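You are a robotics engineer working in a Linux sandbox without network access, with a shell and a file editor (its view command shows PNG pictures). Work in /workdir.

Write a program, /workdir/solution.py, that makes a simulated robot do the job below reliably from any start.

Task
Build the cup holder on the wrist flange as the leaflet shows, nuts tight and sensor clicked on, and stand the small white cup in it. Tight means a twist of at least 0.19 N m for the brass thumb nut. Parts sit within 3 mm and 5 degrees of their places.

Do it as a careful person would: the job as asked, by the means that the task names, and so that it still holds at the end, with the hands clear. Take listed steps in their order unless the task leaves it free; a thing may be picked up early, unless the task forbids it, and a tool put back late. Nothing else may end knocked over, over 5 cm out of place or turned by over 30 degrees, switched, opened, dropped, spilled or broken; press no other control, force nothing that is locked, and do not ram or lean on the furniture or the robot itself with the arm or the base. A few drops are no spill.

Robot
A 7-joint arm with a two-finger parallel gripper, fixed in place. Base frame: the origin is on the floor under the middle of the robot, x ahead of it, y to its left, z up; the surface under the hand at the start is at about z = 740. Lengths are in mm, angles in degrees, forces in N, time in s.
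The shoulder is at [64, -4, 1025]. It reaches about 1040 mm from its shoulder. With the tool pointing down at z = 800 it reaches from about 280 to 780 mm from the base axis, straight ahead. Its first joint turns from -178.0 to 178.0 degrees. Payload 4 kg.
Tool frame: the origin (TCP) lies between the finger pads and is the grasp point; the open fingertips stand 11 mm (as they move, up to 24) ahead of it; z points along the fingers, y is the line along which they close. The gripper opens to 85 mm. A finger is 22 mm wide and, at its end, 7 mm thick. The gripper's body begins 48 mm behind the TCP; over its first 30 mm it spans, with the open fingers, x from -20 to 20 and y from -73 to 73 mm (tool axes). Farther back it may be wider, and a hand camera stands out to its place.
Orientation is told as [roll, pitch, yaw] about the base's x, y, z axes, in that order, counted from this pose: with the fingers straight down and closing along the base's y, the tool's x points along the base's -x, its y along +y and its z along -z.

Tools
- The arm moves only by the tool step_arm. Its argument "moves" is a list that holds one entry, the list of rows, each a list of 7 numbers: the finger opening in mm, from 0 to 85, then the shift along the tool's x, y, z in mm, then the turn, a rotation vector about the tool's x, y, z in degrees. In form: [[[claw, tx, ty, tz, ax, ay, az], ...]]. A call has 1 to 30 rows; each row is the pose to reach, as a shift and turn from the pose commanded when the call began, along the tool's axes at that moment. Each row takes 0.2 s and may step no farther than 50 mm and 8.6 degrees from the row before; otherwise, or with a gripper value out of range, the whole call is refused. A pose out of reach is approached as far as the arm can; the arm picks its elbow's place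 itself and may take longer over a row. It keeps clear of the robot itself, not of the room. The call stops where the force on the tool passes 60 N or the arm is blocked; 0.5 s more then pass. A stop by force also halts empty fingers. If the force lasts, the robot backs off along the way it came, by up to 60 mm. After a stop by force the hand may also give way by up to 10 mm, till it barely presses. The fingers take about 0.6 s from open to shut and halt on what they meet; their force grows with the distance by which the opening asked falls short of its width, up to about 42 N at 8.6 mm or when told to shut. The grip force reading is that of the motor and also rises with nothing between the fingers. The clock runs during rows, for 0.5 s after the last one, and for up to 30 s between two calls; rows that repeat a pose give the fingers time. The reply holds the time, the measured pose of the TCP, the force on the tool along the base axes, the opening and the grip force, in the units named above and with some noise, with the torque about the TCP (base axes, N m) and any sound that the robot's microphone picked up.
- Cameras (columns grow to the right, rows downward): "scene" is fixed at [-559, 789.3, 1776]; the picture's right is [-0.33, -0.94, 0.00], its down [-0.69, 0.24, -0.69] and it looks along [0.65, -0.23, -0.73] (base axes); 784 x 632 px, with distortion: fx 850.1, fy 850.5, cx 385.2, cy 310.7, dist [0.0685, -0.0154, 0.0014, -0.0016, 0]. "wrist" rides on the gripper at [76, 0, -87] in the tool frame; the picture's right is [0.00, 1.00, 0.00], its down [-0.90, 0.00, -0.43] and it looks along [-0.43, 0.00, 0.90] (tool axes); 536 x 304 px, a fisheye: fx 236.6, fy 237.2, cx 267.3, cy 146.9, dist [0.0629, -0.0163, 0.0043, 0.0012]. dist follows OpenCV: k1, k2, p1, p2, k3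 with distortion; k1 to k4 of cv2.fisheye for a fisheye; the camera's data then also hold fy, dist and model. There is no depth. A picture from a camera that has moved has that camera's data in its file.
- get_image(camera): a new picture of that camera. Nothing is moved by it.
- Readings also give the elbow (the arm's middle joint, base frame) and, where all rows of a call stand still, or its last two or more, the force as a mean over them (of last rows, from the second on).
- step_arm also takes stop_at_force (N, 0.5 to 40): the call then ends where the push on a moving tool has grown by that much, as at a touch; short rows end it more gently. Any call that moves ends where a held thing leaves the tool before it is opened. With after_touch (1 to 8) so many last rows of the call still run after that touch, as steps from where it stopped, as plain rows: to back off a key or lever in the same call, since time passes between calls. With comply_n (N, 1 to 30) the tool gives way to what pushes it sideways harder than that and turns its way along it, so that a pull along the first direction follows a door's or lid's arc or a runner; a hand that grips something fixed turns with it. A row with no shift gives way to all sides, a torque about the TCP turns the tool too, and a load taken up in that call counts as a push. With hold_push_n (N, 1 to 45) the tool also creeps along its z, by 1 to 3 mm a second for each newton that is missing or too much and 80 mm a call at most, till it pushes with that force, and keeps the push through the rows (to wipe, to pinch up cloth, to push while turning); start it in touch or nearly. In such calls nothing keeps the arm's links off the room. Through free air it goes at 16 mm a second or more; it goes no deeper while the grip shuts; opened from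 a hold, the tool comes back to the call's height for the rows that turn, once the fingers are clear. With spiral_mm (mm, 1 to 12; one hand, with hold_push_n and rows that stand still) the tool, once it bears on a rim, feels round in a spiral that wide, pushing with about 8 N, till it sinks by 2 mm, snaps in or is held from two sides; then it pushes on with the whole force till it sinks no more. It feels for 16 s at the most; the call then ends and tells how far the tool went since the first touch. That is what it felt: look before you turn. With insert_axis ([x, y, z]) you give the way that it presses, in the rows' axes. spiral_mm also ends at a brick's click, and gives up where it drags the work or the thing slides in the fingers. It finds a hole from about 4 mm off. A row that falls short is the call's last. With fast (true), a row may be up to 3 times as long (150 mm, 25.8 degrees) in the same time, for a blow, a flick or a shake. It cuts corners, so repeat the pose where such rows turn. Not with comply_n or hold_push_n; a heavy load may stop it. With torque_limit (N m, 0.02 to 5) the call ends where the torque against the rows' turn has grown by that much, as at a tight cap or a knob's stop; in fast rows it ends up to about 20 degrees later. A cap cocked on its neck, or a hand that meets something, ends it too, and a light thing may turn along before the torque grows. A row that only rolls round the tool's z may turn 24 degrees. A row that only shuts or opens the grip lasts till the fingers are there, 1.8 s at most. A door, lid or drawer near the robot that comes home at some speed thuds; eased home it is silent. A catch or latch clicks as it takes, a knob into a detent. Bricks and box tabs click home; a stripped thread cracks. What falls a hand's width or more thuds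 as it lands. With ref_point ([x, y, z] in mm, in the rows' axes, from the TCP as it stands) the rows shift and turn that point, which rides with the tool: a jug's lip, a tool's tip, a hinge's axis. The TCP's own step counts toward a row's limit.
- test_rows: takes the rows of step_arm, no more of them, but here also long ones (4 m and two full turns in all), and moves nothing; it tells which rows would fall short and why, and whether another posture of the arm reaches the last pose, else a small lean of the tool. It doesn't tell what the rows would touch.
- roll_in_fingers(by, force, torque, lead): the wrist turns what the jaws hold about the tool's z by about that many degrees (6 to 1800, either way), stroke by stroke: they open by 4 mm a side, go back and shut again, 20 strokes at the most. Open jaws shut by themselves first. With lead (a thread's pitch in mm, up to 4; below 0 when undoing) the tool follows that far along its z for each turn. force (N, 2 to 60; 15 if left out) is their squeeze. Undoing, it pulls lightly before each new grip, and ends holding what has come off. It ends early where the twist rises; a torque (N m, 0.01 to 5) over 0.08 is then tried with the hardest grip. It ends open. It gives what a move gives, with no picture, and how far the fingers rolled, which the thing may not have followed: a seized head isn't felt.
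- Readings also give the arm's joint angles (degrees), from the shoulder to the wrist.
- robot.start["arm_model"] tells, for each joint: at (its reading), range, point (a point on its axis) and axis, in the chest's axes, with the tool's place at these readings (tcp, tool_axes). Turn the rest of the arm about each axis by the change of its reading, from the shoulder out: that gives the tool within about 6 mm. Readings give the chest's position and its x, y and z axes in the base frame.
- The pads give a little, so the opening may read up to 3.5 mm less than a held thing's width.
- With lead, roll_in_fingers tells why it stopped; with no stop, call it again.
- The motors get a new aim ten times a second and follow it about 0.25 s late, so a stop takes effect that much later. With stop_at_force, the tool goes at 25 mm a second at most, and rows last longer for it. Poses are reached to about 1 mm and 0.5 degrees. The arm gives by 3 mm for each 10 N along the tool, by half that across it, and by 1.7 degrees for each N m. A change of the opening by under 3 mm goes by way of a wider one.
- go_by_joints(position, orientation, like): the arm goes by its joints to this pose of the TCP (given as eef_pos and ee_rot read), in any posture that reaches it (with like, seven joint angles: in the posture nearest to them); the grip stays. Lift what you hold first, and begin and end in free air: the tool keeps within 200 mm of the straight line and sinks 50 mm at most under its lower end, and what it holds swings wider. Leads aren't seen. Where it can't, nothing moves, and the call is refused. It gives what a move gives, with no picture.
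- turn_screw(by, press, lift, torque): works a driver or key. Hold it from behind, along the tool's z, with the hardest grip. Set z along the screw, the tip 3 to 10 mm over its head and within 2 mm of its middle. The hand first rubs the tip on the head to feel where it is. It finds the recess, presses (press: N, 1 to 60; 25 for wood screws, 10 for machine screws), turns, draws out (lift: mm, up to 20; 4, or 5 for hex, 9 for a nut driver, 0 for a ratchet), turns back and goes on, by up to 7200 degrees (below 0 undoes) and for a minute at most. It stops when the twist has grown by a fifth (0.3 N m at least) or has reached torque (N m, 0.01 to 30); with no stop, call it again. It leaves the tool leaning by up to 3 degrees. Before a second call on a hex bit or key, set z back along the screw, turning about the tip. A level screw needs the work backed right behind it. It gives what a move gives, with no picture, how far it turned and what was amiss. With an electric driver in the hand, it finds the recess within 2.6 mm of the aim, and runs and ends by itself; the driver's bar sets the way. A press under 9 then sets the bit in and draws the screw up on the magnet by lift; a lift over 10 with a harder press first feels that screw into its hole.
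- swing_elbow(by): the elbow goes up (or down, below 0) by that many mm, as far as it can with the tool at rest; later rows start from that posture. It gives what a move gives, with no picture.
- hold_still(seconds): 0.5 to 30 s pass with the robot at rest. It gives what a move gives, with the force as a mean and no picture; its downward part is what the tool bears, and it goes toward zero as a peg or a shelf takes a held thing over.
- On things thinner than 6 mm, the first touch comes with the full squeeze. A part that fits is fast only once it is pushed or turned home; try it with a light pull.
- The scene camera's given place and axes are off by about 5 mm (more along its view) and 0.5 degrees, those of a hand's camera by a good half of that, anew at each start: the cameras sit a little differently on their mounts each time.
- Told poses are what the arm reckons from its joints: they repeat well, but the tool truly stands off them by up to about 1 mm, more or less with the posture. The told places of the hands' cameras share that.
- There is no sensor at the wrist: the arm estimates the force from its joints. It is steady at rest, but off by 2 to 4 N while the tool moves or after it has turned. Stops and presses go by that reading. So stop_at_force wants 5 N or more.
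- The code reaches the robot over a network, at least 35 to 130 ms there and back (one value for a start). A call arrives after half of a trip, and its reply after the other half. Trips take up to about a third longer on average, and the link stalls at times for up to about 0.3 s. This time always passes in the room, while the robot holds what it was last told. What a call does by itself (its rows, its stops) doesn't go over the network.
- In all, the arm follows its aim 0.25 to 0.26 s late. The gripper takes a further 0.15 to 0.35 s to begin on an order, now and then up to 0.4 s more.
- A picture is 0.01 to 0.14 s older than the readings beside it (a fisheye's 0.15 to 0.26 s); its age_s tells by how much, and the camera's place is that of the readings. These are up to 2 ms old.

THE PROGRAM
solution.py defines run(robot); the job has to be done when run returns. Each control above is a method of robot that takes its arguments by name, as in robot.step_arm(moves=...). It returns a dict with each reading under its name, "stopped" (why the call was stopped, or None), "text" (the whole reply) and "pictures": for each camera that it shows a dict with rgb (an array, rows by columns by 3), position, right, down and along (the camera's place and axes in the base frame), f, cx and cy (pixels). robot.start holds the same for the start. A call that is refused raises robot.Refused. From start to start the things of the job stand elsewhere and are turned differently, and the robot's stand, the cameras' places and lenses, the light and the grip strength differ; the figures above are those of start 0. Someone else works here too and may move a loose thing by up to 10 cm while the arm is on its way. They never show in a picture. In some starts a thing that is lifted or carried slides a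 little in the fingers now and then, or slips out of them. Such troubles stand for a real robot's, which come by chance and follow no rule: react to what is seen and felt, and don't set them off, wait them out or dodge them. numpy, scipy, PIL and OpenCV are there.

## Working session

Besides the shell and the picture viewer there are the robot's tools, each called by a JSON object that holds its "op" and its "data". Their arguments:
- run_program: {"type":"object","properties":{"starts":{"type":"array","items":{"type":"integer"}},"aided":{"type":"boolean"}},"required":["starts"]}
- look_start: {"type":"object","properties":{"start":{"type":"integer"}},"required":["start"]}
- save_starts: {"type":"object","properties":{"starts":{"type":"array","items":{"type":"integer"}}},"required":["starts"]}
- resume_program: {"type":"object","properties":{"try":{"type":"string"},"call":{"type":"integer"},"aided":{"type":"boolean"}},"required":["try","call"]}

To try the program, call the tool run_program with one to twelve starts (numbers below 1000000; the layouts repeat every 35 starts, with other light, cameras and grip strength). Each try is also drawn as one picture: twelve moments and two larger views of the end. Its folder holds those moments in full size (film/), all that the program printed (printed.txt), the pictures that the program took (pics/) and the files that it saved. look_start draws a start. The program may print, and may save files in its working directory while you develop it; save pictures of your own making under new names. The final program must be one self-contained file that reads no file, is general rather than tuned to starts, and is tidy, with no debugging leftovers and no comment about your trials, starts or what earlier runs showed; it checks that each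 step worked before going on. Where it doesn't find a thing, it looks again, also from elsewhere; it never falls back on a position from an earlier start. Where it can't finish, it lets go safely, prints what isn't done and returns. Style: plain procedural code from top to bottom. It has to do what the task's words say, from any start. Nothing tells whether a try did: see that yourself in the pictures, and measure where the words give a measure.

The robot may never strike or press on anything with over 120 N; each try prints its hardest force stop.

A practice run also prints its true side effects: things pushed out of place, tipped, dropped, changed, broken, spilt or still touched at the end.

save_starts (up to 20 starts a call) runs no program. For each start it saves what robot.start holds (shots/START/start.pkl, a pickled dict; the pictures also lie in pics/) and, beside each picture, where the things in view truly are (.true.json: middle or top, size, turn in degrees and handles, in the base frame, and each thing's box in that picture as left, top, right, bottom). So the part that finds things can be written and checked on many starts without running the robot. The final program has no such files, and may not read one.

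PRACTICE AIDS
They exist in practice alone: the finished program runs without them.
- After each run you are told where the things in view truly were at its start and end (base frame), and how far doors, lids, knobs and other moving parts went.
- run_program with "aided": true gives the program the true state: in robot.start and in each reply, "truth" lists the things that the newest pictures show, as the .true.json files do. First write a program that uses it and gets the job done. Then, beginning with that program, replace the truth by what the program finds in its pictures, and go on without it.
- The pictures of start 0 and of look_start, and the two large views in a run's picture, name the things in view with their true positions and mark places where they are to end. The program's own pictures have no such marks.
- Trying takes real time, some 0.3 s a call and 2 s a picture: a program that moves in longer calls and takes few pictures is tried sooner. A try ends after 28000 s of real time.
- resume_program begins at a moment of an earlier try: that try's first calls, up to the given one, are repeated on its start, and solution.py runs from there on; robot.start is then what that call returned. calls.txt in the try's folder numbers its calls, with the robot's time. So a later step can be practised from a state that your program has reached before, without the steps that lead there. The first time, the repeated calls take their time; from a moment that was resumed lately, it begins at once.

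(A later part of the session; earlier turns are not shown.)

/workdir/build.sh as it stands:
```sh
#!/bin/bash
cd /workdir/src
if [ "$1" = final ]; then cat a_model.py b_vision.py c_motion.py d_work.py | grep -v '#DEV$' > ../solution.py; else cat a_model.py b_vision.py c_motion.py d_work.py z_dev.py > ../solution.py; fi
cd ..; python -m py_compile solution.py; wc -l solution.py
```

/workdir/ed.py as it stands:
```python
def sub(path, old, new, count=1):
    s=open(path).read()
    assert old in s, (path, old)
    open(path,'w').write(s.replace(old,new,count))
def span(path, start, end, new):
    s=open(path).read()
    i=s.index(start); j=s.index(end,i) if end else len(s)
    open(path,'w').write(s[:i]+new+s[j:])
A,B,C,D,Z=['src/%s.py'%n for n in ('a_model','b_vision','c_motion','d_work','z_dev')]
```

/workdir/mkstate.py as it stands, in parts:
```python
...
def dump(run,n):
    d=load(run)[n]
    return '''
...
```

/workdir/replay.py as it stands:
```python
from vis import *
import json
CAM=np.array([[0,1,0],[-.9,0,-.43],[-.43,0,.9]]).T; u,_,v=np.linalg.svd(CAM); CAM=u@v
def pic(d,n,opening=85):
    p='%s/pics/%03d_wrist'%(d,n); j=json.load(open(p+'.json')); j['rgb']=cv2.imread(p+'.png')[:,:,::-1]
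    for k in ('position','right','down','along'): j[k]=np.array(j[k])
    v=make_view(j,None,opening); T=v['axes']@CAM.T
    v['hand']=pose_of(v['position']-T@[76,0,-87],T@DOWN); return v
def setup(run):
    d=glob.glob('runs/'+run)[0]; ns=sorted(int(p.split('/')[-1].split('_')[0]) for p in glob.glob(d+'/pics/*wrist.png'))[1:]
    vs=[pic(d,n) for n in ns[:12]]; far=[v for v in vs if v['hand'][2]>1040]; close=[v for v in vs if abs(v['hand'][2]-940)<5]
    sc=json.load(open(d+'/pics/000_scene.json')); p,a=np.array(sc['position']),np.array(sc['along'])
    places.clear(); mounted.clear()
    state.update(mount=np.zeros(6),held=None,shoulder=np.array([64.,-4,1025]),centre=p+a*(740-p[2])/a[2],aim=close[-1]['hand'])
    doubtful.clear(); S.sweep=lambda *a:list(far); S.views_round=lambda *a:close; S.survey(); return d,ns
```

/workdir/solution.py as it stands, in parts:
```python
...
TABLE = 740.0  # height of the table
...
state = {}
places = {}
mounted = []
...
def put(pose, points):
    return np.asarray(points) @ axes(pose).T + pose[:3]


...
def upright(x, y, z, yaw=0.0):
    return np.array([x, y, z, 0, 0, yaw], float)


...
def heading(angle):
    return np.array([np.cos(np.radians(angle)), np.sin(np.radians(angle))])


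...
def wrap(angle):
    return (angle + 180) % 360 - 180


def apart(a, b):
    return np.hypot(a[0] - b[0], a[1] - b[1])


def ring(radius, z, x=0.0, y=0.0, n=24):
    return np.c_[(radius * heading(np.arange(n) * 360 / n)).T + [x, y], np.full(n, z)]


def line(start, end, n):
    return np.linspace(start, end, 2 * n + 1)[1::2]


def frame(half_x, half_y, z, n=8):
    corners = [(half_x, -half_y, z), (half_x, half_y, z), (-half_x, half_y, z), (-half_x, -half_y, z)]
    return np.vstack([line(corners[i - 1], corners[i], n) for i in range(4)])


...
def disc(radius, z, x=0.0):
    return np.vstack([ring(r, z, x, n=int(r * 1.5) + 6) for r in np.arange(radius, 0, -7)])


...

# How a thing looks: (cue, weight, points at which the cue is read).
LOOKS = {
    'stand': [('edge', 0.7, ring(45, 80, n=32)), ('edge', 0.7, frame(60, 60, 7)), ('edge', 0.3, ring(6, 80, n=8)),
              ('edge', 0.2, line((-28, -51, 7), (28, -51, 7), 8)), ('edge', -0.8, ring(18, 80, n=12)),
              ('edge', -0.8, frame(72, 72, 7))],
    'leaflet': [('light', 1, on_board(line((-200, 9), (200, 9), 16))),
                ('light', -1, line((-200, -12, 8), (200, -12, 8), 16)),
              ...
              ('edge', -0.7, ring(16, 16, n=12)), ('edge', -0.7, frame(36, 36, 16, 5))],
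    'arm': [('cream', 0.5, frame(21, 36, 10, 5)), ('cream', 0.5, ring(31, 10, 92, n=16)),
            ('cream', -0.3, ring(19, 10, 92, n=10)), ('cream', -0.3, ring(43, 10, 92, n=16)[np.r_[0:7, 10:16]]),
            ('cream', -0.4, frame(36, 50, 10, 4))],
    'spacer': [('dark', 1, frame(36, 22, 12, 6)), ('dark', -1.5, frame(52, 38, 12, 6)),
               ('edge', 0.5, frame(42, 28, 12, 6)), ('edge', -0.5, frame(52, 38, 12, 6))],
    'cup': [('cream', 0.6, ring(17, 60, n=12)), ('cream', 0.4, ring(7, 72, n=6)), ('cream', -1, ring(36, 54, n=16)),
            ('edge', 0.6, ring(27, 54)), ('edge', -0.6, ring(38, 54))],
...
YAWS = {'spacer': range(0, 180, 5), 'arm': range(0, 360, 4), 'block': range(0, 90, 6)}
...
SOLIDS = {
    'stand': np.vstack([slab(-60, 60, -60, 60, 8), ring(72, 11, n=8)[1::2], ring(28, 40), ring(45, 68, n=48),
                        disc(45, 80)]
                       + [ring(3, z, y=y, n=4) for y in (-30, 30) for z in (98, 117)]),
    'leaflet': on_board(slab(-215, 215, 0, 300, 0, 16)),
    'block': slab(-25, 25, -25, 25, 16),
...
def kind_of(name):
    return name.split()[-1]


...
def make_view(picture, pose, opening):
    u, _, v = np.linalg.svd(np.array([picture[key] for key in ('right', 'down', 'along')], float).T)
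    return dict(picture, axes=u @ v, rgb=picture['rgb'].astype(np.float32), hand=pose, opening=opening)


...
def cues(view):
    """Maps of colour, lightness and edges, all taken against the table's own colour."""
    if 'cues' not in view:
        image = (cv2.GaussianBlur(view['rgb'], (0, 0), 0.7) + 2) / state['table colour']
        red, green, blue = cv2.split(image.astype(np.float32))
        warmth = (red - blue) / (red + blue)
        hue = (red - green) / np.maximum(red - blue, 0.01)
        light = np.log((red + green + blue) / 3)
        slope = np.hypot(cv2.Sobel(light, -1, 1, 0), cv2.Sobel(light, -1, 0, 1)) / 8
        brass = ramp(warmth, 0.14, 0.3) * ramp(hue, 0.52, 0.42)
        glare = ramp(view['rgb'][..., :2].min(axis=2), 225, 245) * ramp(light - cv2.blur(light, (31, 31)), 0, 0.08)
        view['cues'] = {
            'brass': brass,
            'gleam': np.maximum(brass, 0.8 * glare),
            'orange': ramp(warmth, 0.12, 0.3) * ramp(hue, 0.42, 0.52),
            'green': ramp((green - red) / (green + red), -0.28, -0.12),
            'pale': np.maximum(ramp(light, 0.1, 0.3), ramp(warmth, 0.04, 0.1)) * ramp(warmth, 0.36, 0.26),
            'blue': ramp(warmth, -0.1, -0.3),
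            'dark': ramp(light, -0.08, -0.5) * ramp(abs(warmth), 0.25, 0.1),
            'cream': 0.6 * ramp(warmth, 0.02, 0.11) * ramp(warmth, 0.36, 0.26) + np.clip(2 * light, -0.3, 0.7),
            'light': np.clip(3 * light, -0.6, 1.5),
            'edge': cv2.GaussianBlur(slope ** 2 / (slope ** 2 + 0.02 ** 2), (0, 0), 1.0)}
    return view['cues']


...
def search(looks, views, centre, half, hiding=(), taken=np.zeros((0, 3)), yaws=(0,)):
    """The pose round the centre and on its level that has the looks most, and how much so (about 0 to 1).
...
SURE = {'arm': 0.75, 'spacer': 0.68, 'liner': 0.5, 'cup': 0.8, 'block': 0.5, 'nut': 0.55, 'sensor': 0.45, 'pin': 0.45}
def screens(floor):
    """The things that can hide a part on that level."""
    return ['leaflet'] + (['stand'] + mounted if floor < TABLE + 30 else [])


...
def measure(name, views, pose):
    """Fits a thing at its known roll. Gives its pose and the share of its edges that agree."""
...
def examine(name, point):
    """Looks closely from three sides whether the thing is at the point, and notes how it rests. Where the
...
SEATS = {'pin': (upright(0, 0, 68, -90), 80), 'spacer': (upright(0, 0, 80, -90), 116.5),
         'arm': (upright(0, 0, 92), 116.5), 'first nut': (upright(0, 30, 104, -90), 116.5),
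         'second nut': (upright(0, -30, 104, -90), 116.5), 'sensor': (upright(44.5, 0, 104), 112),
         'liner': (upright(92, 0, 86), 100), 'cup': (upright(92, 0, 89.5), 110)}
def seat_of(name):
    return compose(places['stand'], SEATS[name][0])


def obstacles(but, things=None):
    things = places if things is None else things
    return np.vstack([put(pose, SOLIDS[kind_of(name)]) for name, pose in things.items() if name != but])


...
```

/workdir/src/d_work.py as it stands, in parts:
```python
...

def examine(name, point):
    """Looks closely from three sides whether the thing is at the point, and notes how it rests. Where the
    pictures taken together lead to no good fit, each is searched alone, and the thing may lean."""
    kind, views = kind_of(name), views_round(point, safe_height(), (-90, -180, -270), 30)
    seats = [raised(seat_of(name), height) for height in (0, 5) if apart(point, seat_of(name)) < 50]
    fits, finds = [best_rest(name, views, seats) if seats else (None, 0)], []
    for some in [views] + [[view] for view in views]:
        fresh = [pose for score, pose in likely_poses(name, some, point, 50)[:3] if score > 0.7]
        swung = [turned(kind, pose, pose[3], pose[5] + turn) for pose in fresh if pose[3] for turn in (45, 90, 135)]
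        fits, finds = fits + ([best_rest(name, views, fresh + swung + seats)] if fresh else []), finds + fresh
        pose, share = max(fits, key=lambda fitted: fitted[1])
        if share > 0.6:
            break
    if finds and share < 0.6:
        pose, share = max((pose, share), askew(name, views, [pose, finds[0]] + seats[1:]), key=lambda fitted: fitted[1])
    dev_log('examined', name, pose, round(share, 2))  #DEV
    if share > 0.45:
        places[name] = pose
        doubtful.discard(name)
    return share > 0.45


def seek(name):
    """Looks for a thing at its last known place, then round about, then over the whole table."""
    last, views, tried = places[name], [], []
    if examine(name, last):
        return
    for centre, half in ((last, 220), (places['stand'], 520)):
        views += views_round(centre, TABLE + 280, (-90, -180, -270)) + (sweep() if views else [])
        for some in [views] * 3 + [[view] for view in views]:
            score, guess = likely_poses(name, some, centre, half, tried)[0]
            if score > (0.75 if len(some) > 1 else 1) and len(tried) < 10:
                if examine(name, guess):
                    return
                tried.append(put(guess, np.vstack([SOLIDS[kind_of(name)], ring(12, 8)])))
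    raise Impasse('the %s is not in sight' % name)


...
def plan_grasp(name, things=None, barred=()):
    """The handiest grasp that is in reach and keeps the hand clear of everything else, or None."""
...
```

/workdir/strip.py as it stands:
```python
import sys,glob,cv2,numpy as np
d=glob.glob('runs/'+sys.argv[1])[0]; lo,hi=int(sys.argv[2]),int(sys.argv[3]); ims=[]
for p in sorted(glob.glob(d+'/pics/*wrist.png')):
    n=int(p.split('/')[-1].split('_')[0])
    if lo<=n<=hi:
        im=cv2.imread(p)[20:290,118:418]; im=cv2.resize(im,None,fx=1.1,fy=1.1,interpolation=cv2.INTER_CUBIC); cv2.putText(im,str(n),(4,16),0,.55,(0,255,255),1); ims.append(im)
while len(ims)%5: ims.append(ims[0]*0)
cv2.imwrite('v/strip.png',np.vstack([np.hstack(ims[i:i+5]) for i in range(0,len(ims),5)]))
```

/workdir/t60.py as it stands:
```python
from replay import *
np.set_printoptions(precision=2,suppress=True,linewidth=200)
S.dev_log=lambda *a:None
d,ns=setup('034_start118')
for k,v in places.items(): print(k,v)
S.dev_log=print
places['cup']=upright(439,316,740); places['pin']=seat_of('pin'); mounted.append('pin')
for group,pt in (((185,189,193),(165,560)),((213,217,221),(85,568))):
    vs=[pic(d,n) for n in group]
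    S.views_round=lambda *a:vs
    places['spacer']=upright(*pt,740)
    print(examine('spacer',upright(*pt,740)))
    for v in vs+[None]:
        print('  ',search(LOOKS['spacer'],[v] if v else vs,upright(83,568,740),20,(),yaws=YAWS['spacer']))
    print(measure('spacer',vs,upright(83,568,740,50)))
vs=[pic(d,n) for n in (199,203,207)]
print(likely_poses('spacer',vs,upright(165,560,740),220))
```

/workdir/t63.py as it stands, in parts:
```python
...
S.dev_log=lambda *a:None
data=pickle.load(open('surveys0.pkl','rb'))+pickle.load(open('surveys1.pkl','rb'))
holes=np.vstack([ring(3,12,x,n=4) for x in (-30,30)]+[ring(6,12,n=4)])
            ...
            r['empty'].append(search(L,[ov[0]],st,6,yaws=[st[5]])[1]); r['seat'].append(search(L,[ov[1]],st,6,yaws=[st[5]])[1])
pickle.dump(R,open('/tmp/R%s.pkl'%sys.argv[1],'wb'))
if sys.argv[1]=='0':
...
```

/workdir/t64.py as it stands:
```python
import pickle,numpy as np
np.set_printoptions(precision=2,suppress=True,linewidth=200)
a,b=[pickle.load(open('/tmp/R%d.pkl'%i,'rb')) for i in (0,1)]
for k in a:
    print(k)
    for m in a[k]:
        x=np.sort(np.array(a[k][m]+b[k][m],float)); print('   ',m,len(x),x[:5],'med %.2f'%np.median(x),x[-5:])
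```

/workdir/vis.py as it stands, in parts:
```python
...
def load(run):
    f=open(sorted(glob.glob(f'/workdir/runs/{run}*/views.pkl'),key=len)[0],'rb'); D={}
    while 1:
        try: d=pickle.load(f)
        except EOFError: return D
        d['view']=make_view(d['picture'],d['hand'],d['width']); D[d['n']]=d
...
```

```bash
cd /workdir && python - <<'EOF'
from ed import *
sub(A, """    'spacer': [('dark', 1, frame(36, 22, 12, 6)), ('dark', -1.5, frame(52, 38, 12, 6)),
               ('edge', 0.5, frame(42, 28, 12, 6)), ('edge', -0.5, frame(52, 38, 12, 6))],
""", """    'spacer': [('dark', 0.7, frame(36, 22, 12, 6)), ('dark', -0.7, frame(54, 40, 12, 6)),
               ('edge', 0.3, frame(42, 28, 12, 6)), ('edge', -0.3, frame(54, 40, 12, 6)),
               ('edge', 0.5, np.vstack([ring(3, 12, -30, n=4), ring(6, 12, n=4), ring(3, 12, 30, n=4)])),
               ('edge', -0.7, np.vstack([line((x, -20, 12), (x, 20, 12), 5) for x in (-17, 17)]))],
""")
EOF
./build.sh; cat > t65.py <<'EOF'
from replay import *
import pickle, sys
S.dev_log=lambda *a:None
data=pickle.load(open('surveys0.pkl','rb'))+pickle.load(open('surveys1.pkl','rb'))
R={k:dict(sv=[],sf=[],se=[],hv=[],hf=[],he=[],hs=[]) for k in SURE}
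def err(p,t,k): return max(apart(p,t),abs(wrap(2*(p[5]-t[5])))/2*(k in ('arm','spacer')))
for e in data[int(sys.argv[1])::2]:
    d,ns=e['d'],e['ns']; places.clear(); places.update(e['places']); state.update(mount=e['mount']); state['table colour']=e['colour']; mounted.clear()
    vs=[pic(d,n) for n in ns[:11]]; later=[pic(d,n) for n in ns[11:90]]
    for name in SEATS:
        k=kind_of(name); L=LOOKS[k]; r=R[k]; Y=YAWS.get(k,[0])
        t,sh=measure(name,vs,places[name]); others=obstacles(name); bar=np.vstack([others,put(t,SOLIDS[k]),put(t,disc(25,8))])
        highs=[v for v in later if 990<v['position'][2]<1040 and apart(v['hand'],t)<60 and apart(v['hand'],places['stand'])>40 and measure(name,[v],t)[1]>0.5 and apart(measure(name,[v],t)[0],t)<2][:1]
        p,s=search(L,vs,t,20,screens(TABLE),others,Y); r['sv'].append((s,d)); r['se'].append((err(p,t,k),d))
        r['sf'].append((search(L,vs,places['stand'],450,screens(TABLE),bar,Y[::2])[1],d))
        for v in highs:
            p,s=search(L,[v],t,20,screens(TABLE),others,Y); r['hv'].append((s,d)); r['he'].append((err(p,t,k),d)); r['hs'].append((measure(name,[v],p)[1],d))
            r['hf'].append((search(L,[v],t,120,screens(TABLE),bar,Y[::2])[1],d))
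pickle.dump(R,open('/tmp/R%s.pkl'%sys.argv[1],'wb'))
EOF
(OMP_NUM_THREADS=1 python t65.py 0 & OMP_NUM_THREADS=1 python t65.py 1; wait); cat > t66.py <<'EOF'
import pickle,numpy as np
from solution import SURE
a,b=[pickle.load(open('/tmp/R%d.pkl'%i,'rb')) for i in (0,1)]
for k in a:
    if not a[k]['sv']: continue
    print(k,SURE[k])
    for m in a[k]:
        x=sorted(a[k][m]+b[k][m]); y=x[:4] if m in('sv','hv','hs') else x[::-1][:4]
        print('   ',m,len(x),'med %.2f'%np.median([v for v,_ in x]),' '.join('%.2f(%s)'%(v,d[5:].replace('start','')) for v,d in y))
EOF
python t66.py; cp final_034.py solution.py
```

```text
1455 solution.py
arm 0.75
    sv 48 med 1.06 0.91(034_237) 0.92(026_128) 0.94(029_132) 0.94(026_131)
    sf 48 med 0.59 0.69(026_123) 0.68(034_223) 0.66(029_119) 0.64(033_122)
    se 48 med 1.36 3.00(034_242) 3.00(034_213) 3.00(033_134) 3.00(033_127)
    hv 47 med 1.12 0.77(034_118) 0.95(034_230) 0.96(026_125) 0.96(026_126)
    hf 47 med 0.64 0.75(029_119) 0.72(033_122) 0.71(029_113) 0.71(034_223)
    he 47 med 3.00 4.24(034_230) 4.24(033_108) 3.00(026_129) 3.00(034_242)
    hs 47 med 0.97 0.78(034_230) 0.85(029_132) 0.89(029_117) 0.90(026_125)
spacer 0.68
    sv 48 med 1.04 0.91(033_108) 0.91(033_107) 0.91(034_213) 0.96(033_121)
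    sf 48 med 0.31 0.39(029_114) 0.38(033_112) 0.38(034_228) 0.37(034_241)
    se 48 med 1.60 5.87(033_109) 5.06(033_121) 3.41(026_130) 3.34(029_165)
    hv 47 med 1.12 0.93(033_108) 0.94(029_120) 0.96(029_124) 0.96(033_107)
    hf 47 med 0.37 0.45(026_128) 0.44(026_115) 0.44(033_127) 0.42(026_131)
    he 47 med 1.66 5.87(033_109) 4.94(033_121) 3.41(026_130) 3.00(029_117)
    hs 47 med 0.87 0.70(029_113) 0.74(033_134) 0.76(026_128) 0.76(029_132)
liner 0.5
    sv 48 med 0.89 0.77(034_228) 0.77(033_127) 0.78(029_120) 0.79(029_124)
    sf 48 med 0.08 0.11(034_118) 0.11(033_118) 0.11(034_243) 0.10(026_135)
    se 48 med 2.00 4.47(034_241) 4.47(026_115) 4.47(026_111) 4.00(034_228)
    hv 43 med 0.98 0.95(029_120) 0.96(034_242) 0.96(034_228) 0.96(034_243)
    hf 43 med 0.13 0.14(029_136) 0.14(034_241) 0.14(026_103) 0.14(026_123)
    he 43 med 0.00 2.00(034_242) 2.00(034_237) 2.00(033_108) 2.00(033_107)
    hs 43 med 1.00 0.96(033_134) 0.97(026_126) 1.00(026_103) 1.00(026_104)
cup 0.8
    sv 48 med 1.39 1.18(033_134) 1.22(029_136) 1.24(033_105) 1.25(034_217)
    sf 48 med 0.44 0.74(029_120) 0.66(026_126) 0.62(033_112) 0.59(034_217)
    se 48 med 2.00 4.47(026_130) 4.47(026_128) 4.00(034_242) 2.83(034_241)
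    hv 41 med 1.47 1.08(033_112) 1.10(033_107) 1.13(034_217) 1.17(029_165)
    hf 41 med 0.25 0.55(034_228) 0.50(029_113) 0.48(026_123) 0.44(034_213)
    he 41 med 2.00 4.47(029_132) 2.83(034_118) 2.83(033_112) 2.83(029_160)
    hs 41 med 0.98 0.52(033_112) 0.53(026_126) 0.61(033_107) 0.62(033_106)
nut 0.55
    sv 96 med 0.91 0.74(034_242) 0.75(026_111) 0.76(033_108) 0.80(034_240)
    sf 96 med 0.13 0.68(033_105) 0.68(033_105) 0.45(026_130) 0.45(026_130)
    se 96 med 0.00 2.00(034_243) 2.00(034_242) 2.00(034_237) 2.00(034_230)
    hv 95 med 0.99 0.54(029_114) 0.57(029_120) 0.60(029_120) 0.61(026_131)
    hf 95 med 0.00 1.02(034_241) 0.61(033_109) 0.53(034_118) 0.52(033_105)
    he 95 med 0.00 6.32(034_237) 6.32(029_120) 6.32(026_131) 4.47(029_120)
    hs 95 med 0.96 0.61(029_136) 0.72(034_238) 0.77(026_130) 0.77(029_133)
sensor 0.45
    sv 48 med 0.90 0.82(033_105) 0.83(033_109) 0.84(026_135) 0.84(034_223)
    sf 48 med 0.00 0.27(029_113) 0.01(026_131) 0.01(034_118) 0.01(034_223)
    se 48 med 0.00 2.83(034_223) 2.83(026_125) 2.00(034_217) 2.00(033_118)
    hv 44 med 0.87 0.81(026_129) 0.82(026_111) 0.82(033_122) 0.82(026_125)
    hf 44 med 0.00 0.03(029_120) 0.00(033_121) 0.00(033_122) 0.00(034_243)
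    he 44 med 2.00 2.83(034_213) 2.83(033_107) 2.83(033_105) 2.83(029_136)
    hs 44 med 0.91 0.79(029_117) 0.79(034_237) 0.80(033_112) 0.82(029_132)
pin 0.45
    sv 48 med 0.72 0.55(029_120) 0.56(033_105) 0.56(026_135) 0.58(026_129)
    sf 48 med 0.08 0.21(029_113) 0.14(033_106) 0.13(034_223) 0.12(033_118)
    se 48 med 0.00 2.00(034_242) 2.00(034_230) 2.00(034_223) 2.00(034_118)
    hv 46 med 0.99 0.69(029_116) 0.69(029_114) 0.71(034_228) 0.75(033_110)
    hf 46 med 0.00 0.25(034_237) 0.15(033_122) 0.07(029_119) 0.02(033_121)
    he 46 med 2.41 4.47(034_118) 4.47(033_118) 4.47(029_160) 4.47(029_113)
    hs 46 med 0.92 0.50(026_135) 0.60(033_105) 0.70(033_121) 0.74(026_104)
```

```bash
cd /workdir && ./build.sh && cat > t67.py <<'EOF'
from replay import *
import pickle, sys
S.dev_log=lambda *a:None
data=pickle.load(open('surveys0.pkl','rb'))+pickle.load(open('surveys1.pkl','rb'))
holes=np.vstack([ring(3,12,y=y,n=4) for y in (-30,30)]+[ring(6,12,n=4)])
smooth=np.vstack([line((-20,y,12),(20,y,12),5) for y in (-17,17)])
old=LOOKS['arm']
V={'old':old,
 'A':[(c,w*0.7,p) for c,w,p in old]+[('edge',0.5,holes),('edge',-0.7,smooth)],
 'B':[(c,w*0.8,p) for c,w,p in old]+[('edge',0.3,holes),('edge',-0.5,smooth)],
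 'C':[(c,w*0.6,p) for c,w,p in old]+[('edge',0.3,holes),('edge',-0.5,smooth),('edge',0.3,ring(31,8,92,n=16)),('edge',-0.3,ring(12,8,92,n=8))]}
R={k:dict(sv=[],sf=[],se=[],hv=[],hf=[],he=[],seat=[],empty=[]) for k in V}
def err(p,t): return max(apart(p,t),abs(wrap(p[5]-t[5])))
N='arm'
for e in data[int(sys.argv[1])::2]:
    d,ns=e['d'],e['ns']; places.clear(); places.update(e['places']); state.update(mount=e['mount']); state['table colour']=e['colour']; mounted.clear()
    vs=[pic(d,n) for n in ns[:11]]
    t,sh=measure(N,vs,places[N])
    later=[pic(d,n) for n in ns[11:70]]
    highs=[v for v in later if v['position'][2]>990 and apart(v['hand'],t)<80 and measure(N,[v],t)[1]>0.6][:1]
    st=seat_of(N); ov=[v for v in later if v['position'][2]>990 and apart(v['hand'],st)<55 and apart(v['hand'],put(st,[44,0,0]))<8 and measure(N,[v],st)[1]>0.45][:1]
    em=[v for v in later if v['position'][2]>990 and apart(v['hand'],st)<5][1:2]
    for k,L in V.items():
        r=R[k]; others=obstacles(N); bar=np.vstack([others,put(t,SOLIDS[N])])
        p,s=search(L,vs,t,30,screens(TABLE),others,YAWS[N]); r['sv'].append(s); r['se'].append(err(p,t))
        r['sf'].append(search(L,vs,places['stand'],400,screens(TABLE),bar,range(0,360,10))[1])
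        for v in highs:
            p,s=search(L,[v],t,120,screens(TABLE),others,YAWS[N]); r['hv'].append(s); r['he'].append(err(p,t))
            r['hf'].append(search(L,[v],t,120,screens(TABLE),bar,range(0,360,10))[1])
        for v in ov: r['seat'].append(search(L,[v],st,6,yaws=[st[5]])[1])
        for v in em: r['empty'].append(search(L,[v],st,6,yaws=[st[5]])[1])
pickle.dump(R,open('/tmp/R%s.pkl'%sys.argv[1],'wb'))
EOF
(OMP_NUM_THREADS=1 python t67.py 0 & OMP_NUM_THREADS=1 python t67.py 1; wait); python t64.py; cp final_034.py solution.py
```

```text
1455 solution.py
old
    sv 48 [0.91 0.92 0.94 0.94 0.95] med 1.06 [1.13 1.15 1.16 1.16 1.18]
    sf 48 [0.49 0.5  0.5  0.5  0.51] med 0.59 [0.65 0.66 0.66 0.67 0.68]
    se 48 [0.   0.   0.01 0.06 0.23] med 1.36 [3. 3. 3. 3. 3.]
    hv 47 [0.46 0.55 0.77 0.95 0.96] med 1.12 [1.21 1.22 1.23 1.26 1.27]
    hf 47 [0.18 0.23 0.32 0.49 0.49] med 0.65 [0.69 0.71 0.72 0.73 0.75]
    he 47 [0.   0.   0.   0.01 0.06] med 3.00 [  3.     3.     3.   175.29 179.32]
    seat 45 [0.71 0.72 0.74 0.76 0.76] med 0.81 [0.88 0.9  0.9  0.91 0.98]
    empty 48 [-0.02 -0.    0.01  0.01  0.01] med 0.04 [0.08 0.09 0.12 0.22 0.22]
A
    sv 48 [0.98 1.02 1.03 1.04 1.04] med 1.15 [1.24 1.24 1.24 1.24 1.29]
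    sf 48 [0.32 0.32 0.32 0.33 0.33] med 0.41 [0.48 0.49 0.51 0.53 0.53]
    se 48 [0.   0.   0.   0.01 0.06] med 0.81 [2.03 2.35 2.37 2.48 2.87]
    hv 47 [0.71 0.81 0.98 1.09 1.09] med 1.20 [1.31 1.31 1.31 1.32 1.33]
    hf 47 [0.21 0.28 0.3  0.35 0.39] med 0.48 [0.54 0.55 0.55 0.57 0.57]
    he 47 [0.   0.   0.   0.01 0.06] med 0.93 [  3.     3.     3.   176.71 179.32]
    seat 45 [0.81 0.85 0.87 0.87 0.88] med 0.93 [0.99 1.   1.   1.01 1.09]
    empty 48 [-0.01 -0.    0.01  0.01  0.01] med 0.08 [0.15 0.15 0.18 0.4  0.43]
B
    sv 48 [0.93 0.95 0.97 0.98 0.98] med 1.09 [1.17 1.17 1.18 1.18 1.21]
    sf 48 [0.34 0.35 0.37 0.38 0.38] med 0.45 [0.51 0.51 0.53 0.55 0.56]
    se 48 [0.   0.   0.01 0.06 0.23] med 0.85 [2.87 3.   3.   3.   3.  ]
    hv 47 [0.59 0.69 0.88 1.   1.01] med 1.13 [1.25 1.25 1.25 1.26 1.26]
    hf 47 [0.13 0.15 0.24 0.38 0.41] med 0.51 [0.56 0.56 0.57 0.58 0.6 ]
    he 47 [0.   0.   0.   0.01 0.06] med 0.93 [  3.     3.     3.   179.29 179.32]
    seat 45 [0.74 0.77 0.79 0.8  0.8 ] med 0.85 [0.92 0.93 0.93 0.93 1.02]
    empty 48 [-0.1  -0.08 -0.08 -0.07 -0.07] med -0.04 [0.03 0.03 0.05 0.28 0.3 ]
C
    sv 48 [0.83 0.83 0.84 0.84 0.85] med 0.95 [1.02 1.02 1.05 1.05 1.06]
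    sf 48 [0.32 0.33 0.34 0.35 0.35] med 0.42 [0.47 0.48 0.48 0.48 0.51]
    se 48 [0.   0.   0.01 0.06 0.23] med 0.85 [2.37 2.48 2.87 3.   3.  ]
    hv 47 [0.49 0.62 0.79 0.81 0.82] med 0.99 [1.08 1.09 1.09 1.1  1.13]
    hf 47 [0.14 0.17 0.23 0.35 0.35] med 0.47 [0.52 0.52 0.53 0.54 0.55]
    he 47 [0.   0.   0.   0.01 0.06] med 1.13 [  3.     3.     3.     3.32 176.71]
    seat 45 [0.58 0.58 0.59 0.6  0.6 ] med 0.78 [0.85 0.86 0.86 0.87 0.94]
    empty 48 [-0.12 -0.09 -0.08 -0.07 -0.06] med 0.01 [0.07 0.08 0.14 0.26 0.3 ]
```

```bash
cd /workdir && python - <<'EOF'
from ed import *
span(A, "    'arm': [('cream', 0.5", "    'cup': [('cream'", """    'arm': [('cream', 0.4, frame(21, 36, 10, 5)), ('cream', 0.4, ring(31, 10, 92, n=16)),
            ('cream', -0.25, ring(19, 10, 92, n=10)), ('cream', -0.25, ring(43, 10, 92, n=16)[np.r_[0:7, 10:16]]),
            ('cream', -0.3, frame(36, 50, 10, 4)),
            ('edge', 0.3, HOLES[:, [1, 0, 2]]), ('edge', -0.5, BETWEEN_HOLES[:, [1, 0, 2]])],
    'spacer': [('dark', 0.7, frame(36, 22, 12, 6)), ('dark', -0.7, frame(54, 40, 12, 6)),
               ('edge', 0.3, frame(42, 28, 12, 6)), ('edge', -0.3, frame(54, 40, 12, 6)),
               ('edge', 0.5, HOLES), ('edge', -0.7, BETWEEN_HOLES)],
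""")
sub(A, "# How a thing looks:", """HOLES = np.vstack([ring(3, 12, -30, n=4), ring(6, 12, n=4), ring(3, 12, 30, n=4)])
BETWEEN_HOLES = np.vstack([line((x, -20, 12), (x, 20, 12), 5) for x in (-17, 17)])

# How a thing looks:""")
EOF
./build.sh; cp solution.py newsol.py; cp final_034.py solution.py; cat > t68.py <<'EOF'
import pickle,glob,sys,time,numpy as np
import newsol as N, final_034 as O
N.dev_log=lambda *a:None
np.set_printoptions(precision=1,suppress=True,linewidth=200)
def load(d):
    f=open(d+'/views.pkl','rb'); D={}
    while 1:
        try: e=pickle.load(f)
        except EOFError: return D
        D[e['n']]=e
runs=[f[:-8] for f in sorted(glob.glob('runs/02[15]*/out.txt')+glob.glob('runs/032*/out.txt'))][int(sys.argv[1])::2]
for d in runs:
    D=load(d); n=0; seen=0
    for l in open(d+'/out.txt'):
        if l.startswith('# picture'): n=int(l.split()[2])
        if not l.startswith('# examined'): continue
        name=l[11:].split(' [')[0].split(' None')[0]; es=[D[k] for k in (n-2,n-1,n)]
        if any(e['width']<80 or abs(e['hand'][2]-es[0]['hand'][2])>3 for e in es): continue
        seen+=1
        if seen>12: break
        pt=N.upright(*np.mean([e['hand'][:2]+30*N.heading(e['hand'][5]) for e in es],axis=0),740); res=[]
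        for M in (O,N):
            e=es[-1]; M.state['mount']=e['mount']; M.state['table colour']=e['colour']; M.places.clear(); M.places.update(e['places']); M.mounted[:]=e['mounted']; M.state['held']=None
            M.places.setdefault(name,pt)
            vs=[M.make_view(x['picture'],x['hand'],x['width']) for x in es]; M.views_round=lambda *a:vs
            t0=time.time(); ok=M.examine(name,pt); res.append((ok,M.places[name].copy(),time.time()-t0))
        key={'spacer':'plate'}.get(N.kind_of(name),N.kind_of(name))
        tr=[(t['centre'],t['tilt']) for t in es[-1]['truth'] or [] if t['name'].endswith(key)]
        same=res[0][0]==res[1][0] and (not res[0][0] or np.linalg.norm(res[0][1][:3]-res[1][1][:3])<1.5)
        print('same' if same else 'DIFF',d[5:],n,name,res[0][0],res[1][0],'%.0fs %.0fs'%(res[0][2],res[1][2]),'' if same else (res[0][1],res[1][1],tr),flush=True)
EOF
(OMP_NUM_THREADS=1 python t68.py 0 > /tmp/e0.out 2>&1 & OMP_NUM_THREADS=1 python t68.py 1 > /tmp/e1.out 2>&1; wait); cat /tmp/e?.out | grep -v '^same'; cat /tmp/e?.out | awk '{print $1,$(NF-3),$(NF-2)}' | grep same | sort | uniq -c;  grep same /tmp/e?.out | awk '{print $(NF-1),$NF}' | sort | uniq -c
```

```text
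1458 solution.py
Still running in the background as job /tmp/bash_jobs.1000/a9113b5c1ee9 (pid 10725).
```

```bash
cat /tmp/bash_jobs.1000/a9113b5c1ee9/stdout | cut -c1-330
```

```text
1458 solution.py
DIFF 025_start14 56 second nut False True 5s 8s (array([298.7, 472.4, 740. ,   0. ,   0. ,   0. ]), array([334.4, 423.4, 745.6,  93.7,   0. , 133.9]), [([368.0, 523.0, 851.0], 0), ([-60.0, 175.0, 58.0], 90)])
DIFF 025_start5 39 second nut False True 6s 10s (array([353.3, 423.3, 740. ,   0. ,   0. ,   0. ]), array([370.5, 388.5, 744.9,  89.7,   0. , 135.8]), [([-601.0, 915.0, 13.0], 90), ([403.0, 488.0, 851.0], 0)])
DIFF 025_start5 48 second nut False True 7s 10s (array([353.3, 423.3, 740. ,   0. ,   0. ,   0. ]), array([305.6, 481.3, 760.2,  90. ,   0. ,  39.4]), [([-601.0, 915.0, 13.0], 90), ([403.0, 488.0, 851.0], 0)])
DIFF 025_start5 51 second nut False True 4s 5s (array([353.3, 423.3, 740. ,   0. ,   0. ,   0. ]), array([306.7, 452. , 747.4,  91. ,   0. , 135.2]), [([-601.0, 915.0, 13.0], 90), ([403.0, 488.0, 851.0], 0)])
     86 same False False
     91 same True True
     32 0s 0s
      1 0s 11s
      3 0s 1s
      3 0s 4s
      8 0s 5s
      6 0s 6s
      4 0s 7s
      7 0s 8s
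      1 0s 9s
      1 10s 17s
      1 10s 18s
      1 10s 20s
      1 11s 15s
      3 11s 16s
      1 11s 20s
      1 11s 26s
      1 12s 16s
      1 12s 20s
      2 12s 27s
      2 14s 28s
      1 17s 29s
      1 17s 32s
      1 18s 32s
     41 1s 1s
      4 1s 2s
      6 2s 2s
      1 2s 3s
      1 3s 2s
      4 3s 3s
      2 4s 5s
      1 4s 6s
      3 4s 7s
      1 5s 5s
      1 5s 6s
      3 5s 7s
      4 5s 8s
      1 6s 7s
      2 6s 8s
      1 6s 9s
      1 7s 10s
      1 7s 11s
      3 7s 12s
      1 7s 13s
      1 7s 18s
      1 7s 8s
      2 8s 12s
      3 8s 13s
      1 8s 14s
      1 8s 22s
      1 9s 13s
      1 9s 14s
      1 9s 22s
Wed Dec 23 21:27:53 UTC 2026
```

```bash
cd /workdir && python - <<'EOF'
from ed import *
s=open('src_v7/d_work.py').read(); old=s[s.index("def examine(name"):s.index("def seek")]
span(D,"def examine(name","def seek",old)
EOF
./build.sh; cat >> t60.py <<'EOF'
places['spacer']=upright(83.2,568.4,740,50.5); state['aim']=upright(83,568,930,-130)
print(plan_grasp('spacer'))
EOF
python t60.py | tail -22 | cut -c1-200; cp solution.py newsol.py; cp final_034.py solution.py; diff src/d_work.py src_v7/d_work.py
```

```text
1452 solution.py
sensor [502.18 192.71 740.     0.     0.     0.  ]
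pin [ 54.18 710.71 740.     0.     0.     0.  ]
   likely spacer [(0.58, array([111., 563., 740.,   0.,   0., 110.]))]
examined spacer None 0
False
   (array([ 83., 568., 740.,   0.,   0.,  50.]), np.float32(0.8368809))
   (array([ 83., 571., 740.,   0.,   0.,  50.]), np.float32(1.0379902))
   (array([ 86., 568., 740.,   0.,   0.,  50.]), np.float32(1.0728695))
   (array([ 83., 568., 740.,   0.,   0.,  50.]), np.float32(0.9447289))
(array([ 82.92, 568.36, 740.  ,   0.  ,  -0.  ,  50.3 ]), np.float64(0.8851851851851852))
   likely spacer [(1.47, array([ 82., 568., 740.,   0.,   0.,  50.]))]
   rest spacer [ 83.22 568.34 740.     0.    -0.    50.5 ] share 0.84 merit 0.90
examined spacer [ 83.22 568.34 740.     0.    -0.    50.5 ] 0.84
True
   (array([ 83., 568., 740.,   0.,   0.,  50.]), np.float32(0.9915339))
   (array([ 83., 568., 740.,   0.,   0.,  50.]), np.float32(0.9524401))
   (array([ 83., 568., 740.,   0.,   0.,  50.]), np.float32(1.0942156))
   (array([ 83., 568., 740.,   0.,   0.,  50.]), np.float32(1.0046353))
(array([ 83.23, 568.35, 740.  ,   0.  ,  -0.  ,  50.51]), np.float64(0.837037037037037))
   likely spacer [(1.57, array([ 84., 569., 740.,   0.,   0.,  50.])), (0.32, array([379., 431., 748.,   0.,   0., 175.])), (0.33, array([301., 566., 820.,   0.,   0.,  45.]))]
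[(np.float32(1.5680728), array([ 84., 569., 740.,   0.,   0.,  50.])), (np.float32(0.3268822), array([301.18, 565.71, 820.  ,   0.  ,   0.  ,  45.  ])), (np.float32(0.32307106), array([379.18, 430.71,
{'pose': array([  95.92,  583.83,  762.8 ,    0.  ,   -0.  , -129.5 ]), 'width': 56, 'opening': 72, 'spin': 180, 'goal': 0, 'cost': np.float64(68.65916718724813)}
151,165c151,164
<     """Follows a thing whose way of resting is known, and notes where it is. Where its looks do not lead
<     to it, its edges have to show plainly, in full sight at its last place."""
<     kind, last = kind_of(name), places[name]
<     guesses = [(last, least_share)]
<     if not roll_of(name) and last[2] < TABLE + 1:
<         found, score = search(LOOKS[kind], [view], last, half, screens(TABLE), obstacles(name), YAWS.get(kind, [0]))
<         guesses = [(found, least_share)] if score > SURE[kind] else []
<         guesses += [(last, 0.75)] if in_sight(kind, [view], last) == 1 else []
<     for guess, least in guesses:
<         pose, share = measure(name, [view], guess)
<         dev_log('spot', name, pose, least, round(share, 2), 'moved %.1f' % apart(pose, last))  #DEV
<         if share > least:
<             places[name] = pose
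<             return True
<     return False
---
>     """Follows a thing whose way of resting is known, and notes where it is. Where its looks do not show
>     plainly, its edges have to, in full sight at its last place."""
>     kind, guess = kind_of(name), places[name]
>     if not roll_of(name) and guess[2] < TABLE + 1:
>         found, score = search(LOOKS[kind], [view], guess, half, screens(TABLE), obstacles(name), YAWS.get(kind, [0]))
>         if score > SURE[kind]:
>             guess = found
>         else:
>             least_share = 0.75 if in_sight(kind, [view], guess) == 1 else 1
>     pose, share = measure(name, [view], guess)
>     dev_log('spot', name, pose, least_share, round(share, 2), 'moved %.1f' % apart(pose, places[name]))  #DEV
>     if share > least_share:
>         places[name] = pose
>     return share > least_share
472c471
<     """Poses for the held part on the table; those that are roomy, near and back from its front edge come first."""
---
>     """Poses for the held part on the table, roomy and near ones first."""
476,477c475
<     for local in slab(low[0], high[0], low[1], 120, 0, 25):
<         point = put(stand, local)
---
>     for point in put(stand, slab(low[0], high[0], low[1], 120, 0, 25)):
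481d478
<         cost = apart(point, hand()) + 8 * max(radius - 600, 0) + 4 * max(low[1] + 100 - local[1], 0)
487c484
<                 rated.append((cost - 12 * min(room, 60) + 3 * strain, pose))
---
>                 rated.append((apart(pose, hand()) - 12 * min(room, 60) + 8 * max(radius - 600, 0) + 3 * strain, pose))
```

```bash
cd /workdir && python strip.py 034_start217 267 304; sed -n '225,245p' runs/034_start217/calls.txt | tr '\n' ';'
```

```text
225 475.2 s step_arm;226 476.4 s step_arm;227 489.8 s roll_in_fingers;228 491.3 s step_arm;229 492.4 s hold_still;230 492.4 s get_image;231 492.7 s test_rows;232 497.1 s step_arm;233 498.2 s hold_still;234 498.3 s get_image;235 498.5 s test_rows;236 500.3 s step_arm;237 501.4 s hold_still;238 501.4 s get_image;239 503.6 s step_arm;240 505.0 s step_arm;241 507.8 s step_arm;242 507.9 s test_rows;243 509.5 s step_arm;244 510.6 s hold_still;245 510.6 s get_image;
```

View /workdir/v/strip.png

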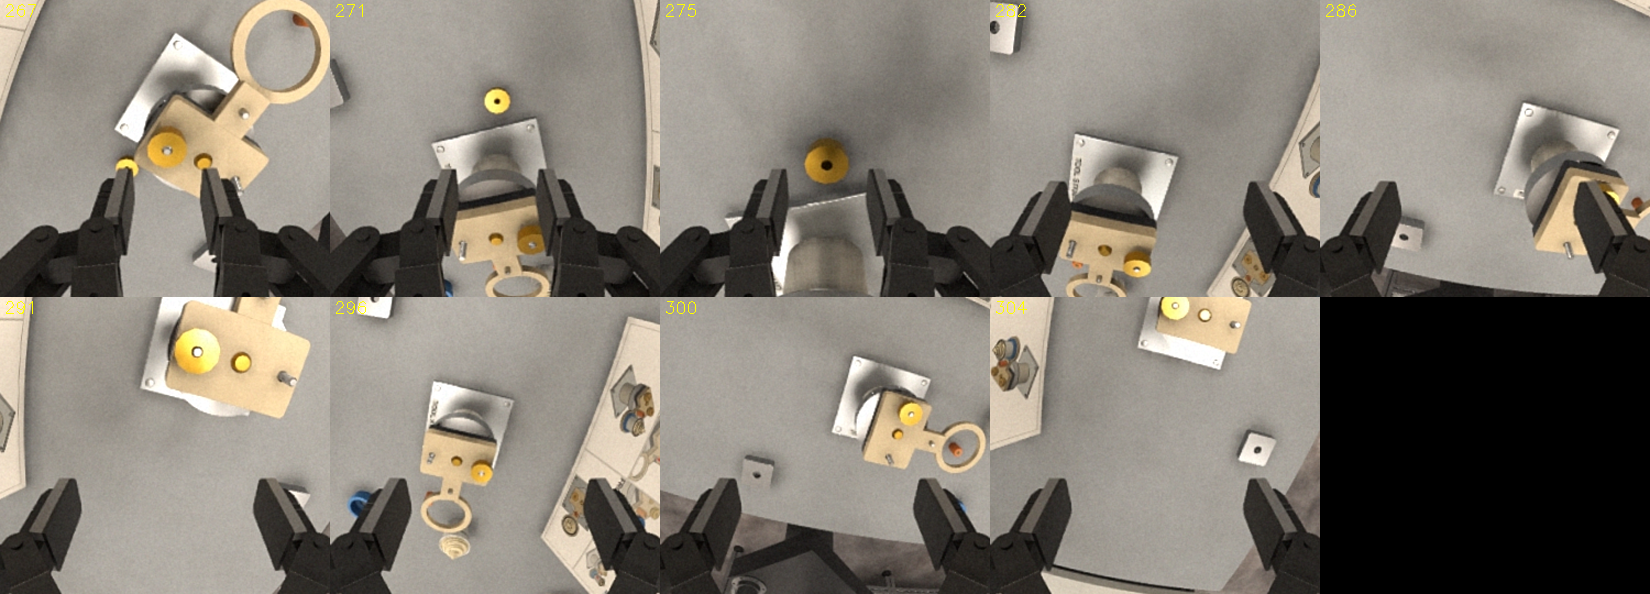

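```bash
cd /workdir && ./build.sh final && python lint.py | grep -v shadows; grep -n "dev_\|DEV\|open(" solution.py; awk 'length>120' solution.py | wc -l; cp solution.py final_035.py
```

```text
1377 solution.py
unused top set()
long []
0
```

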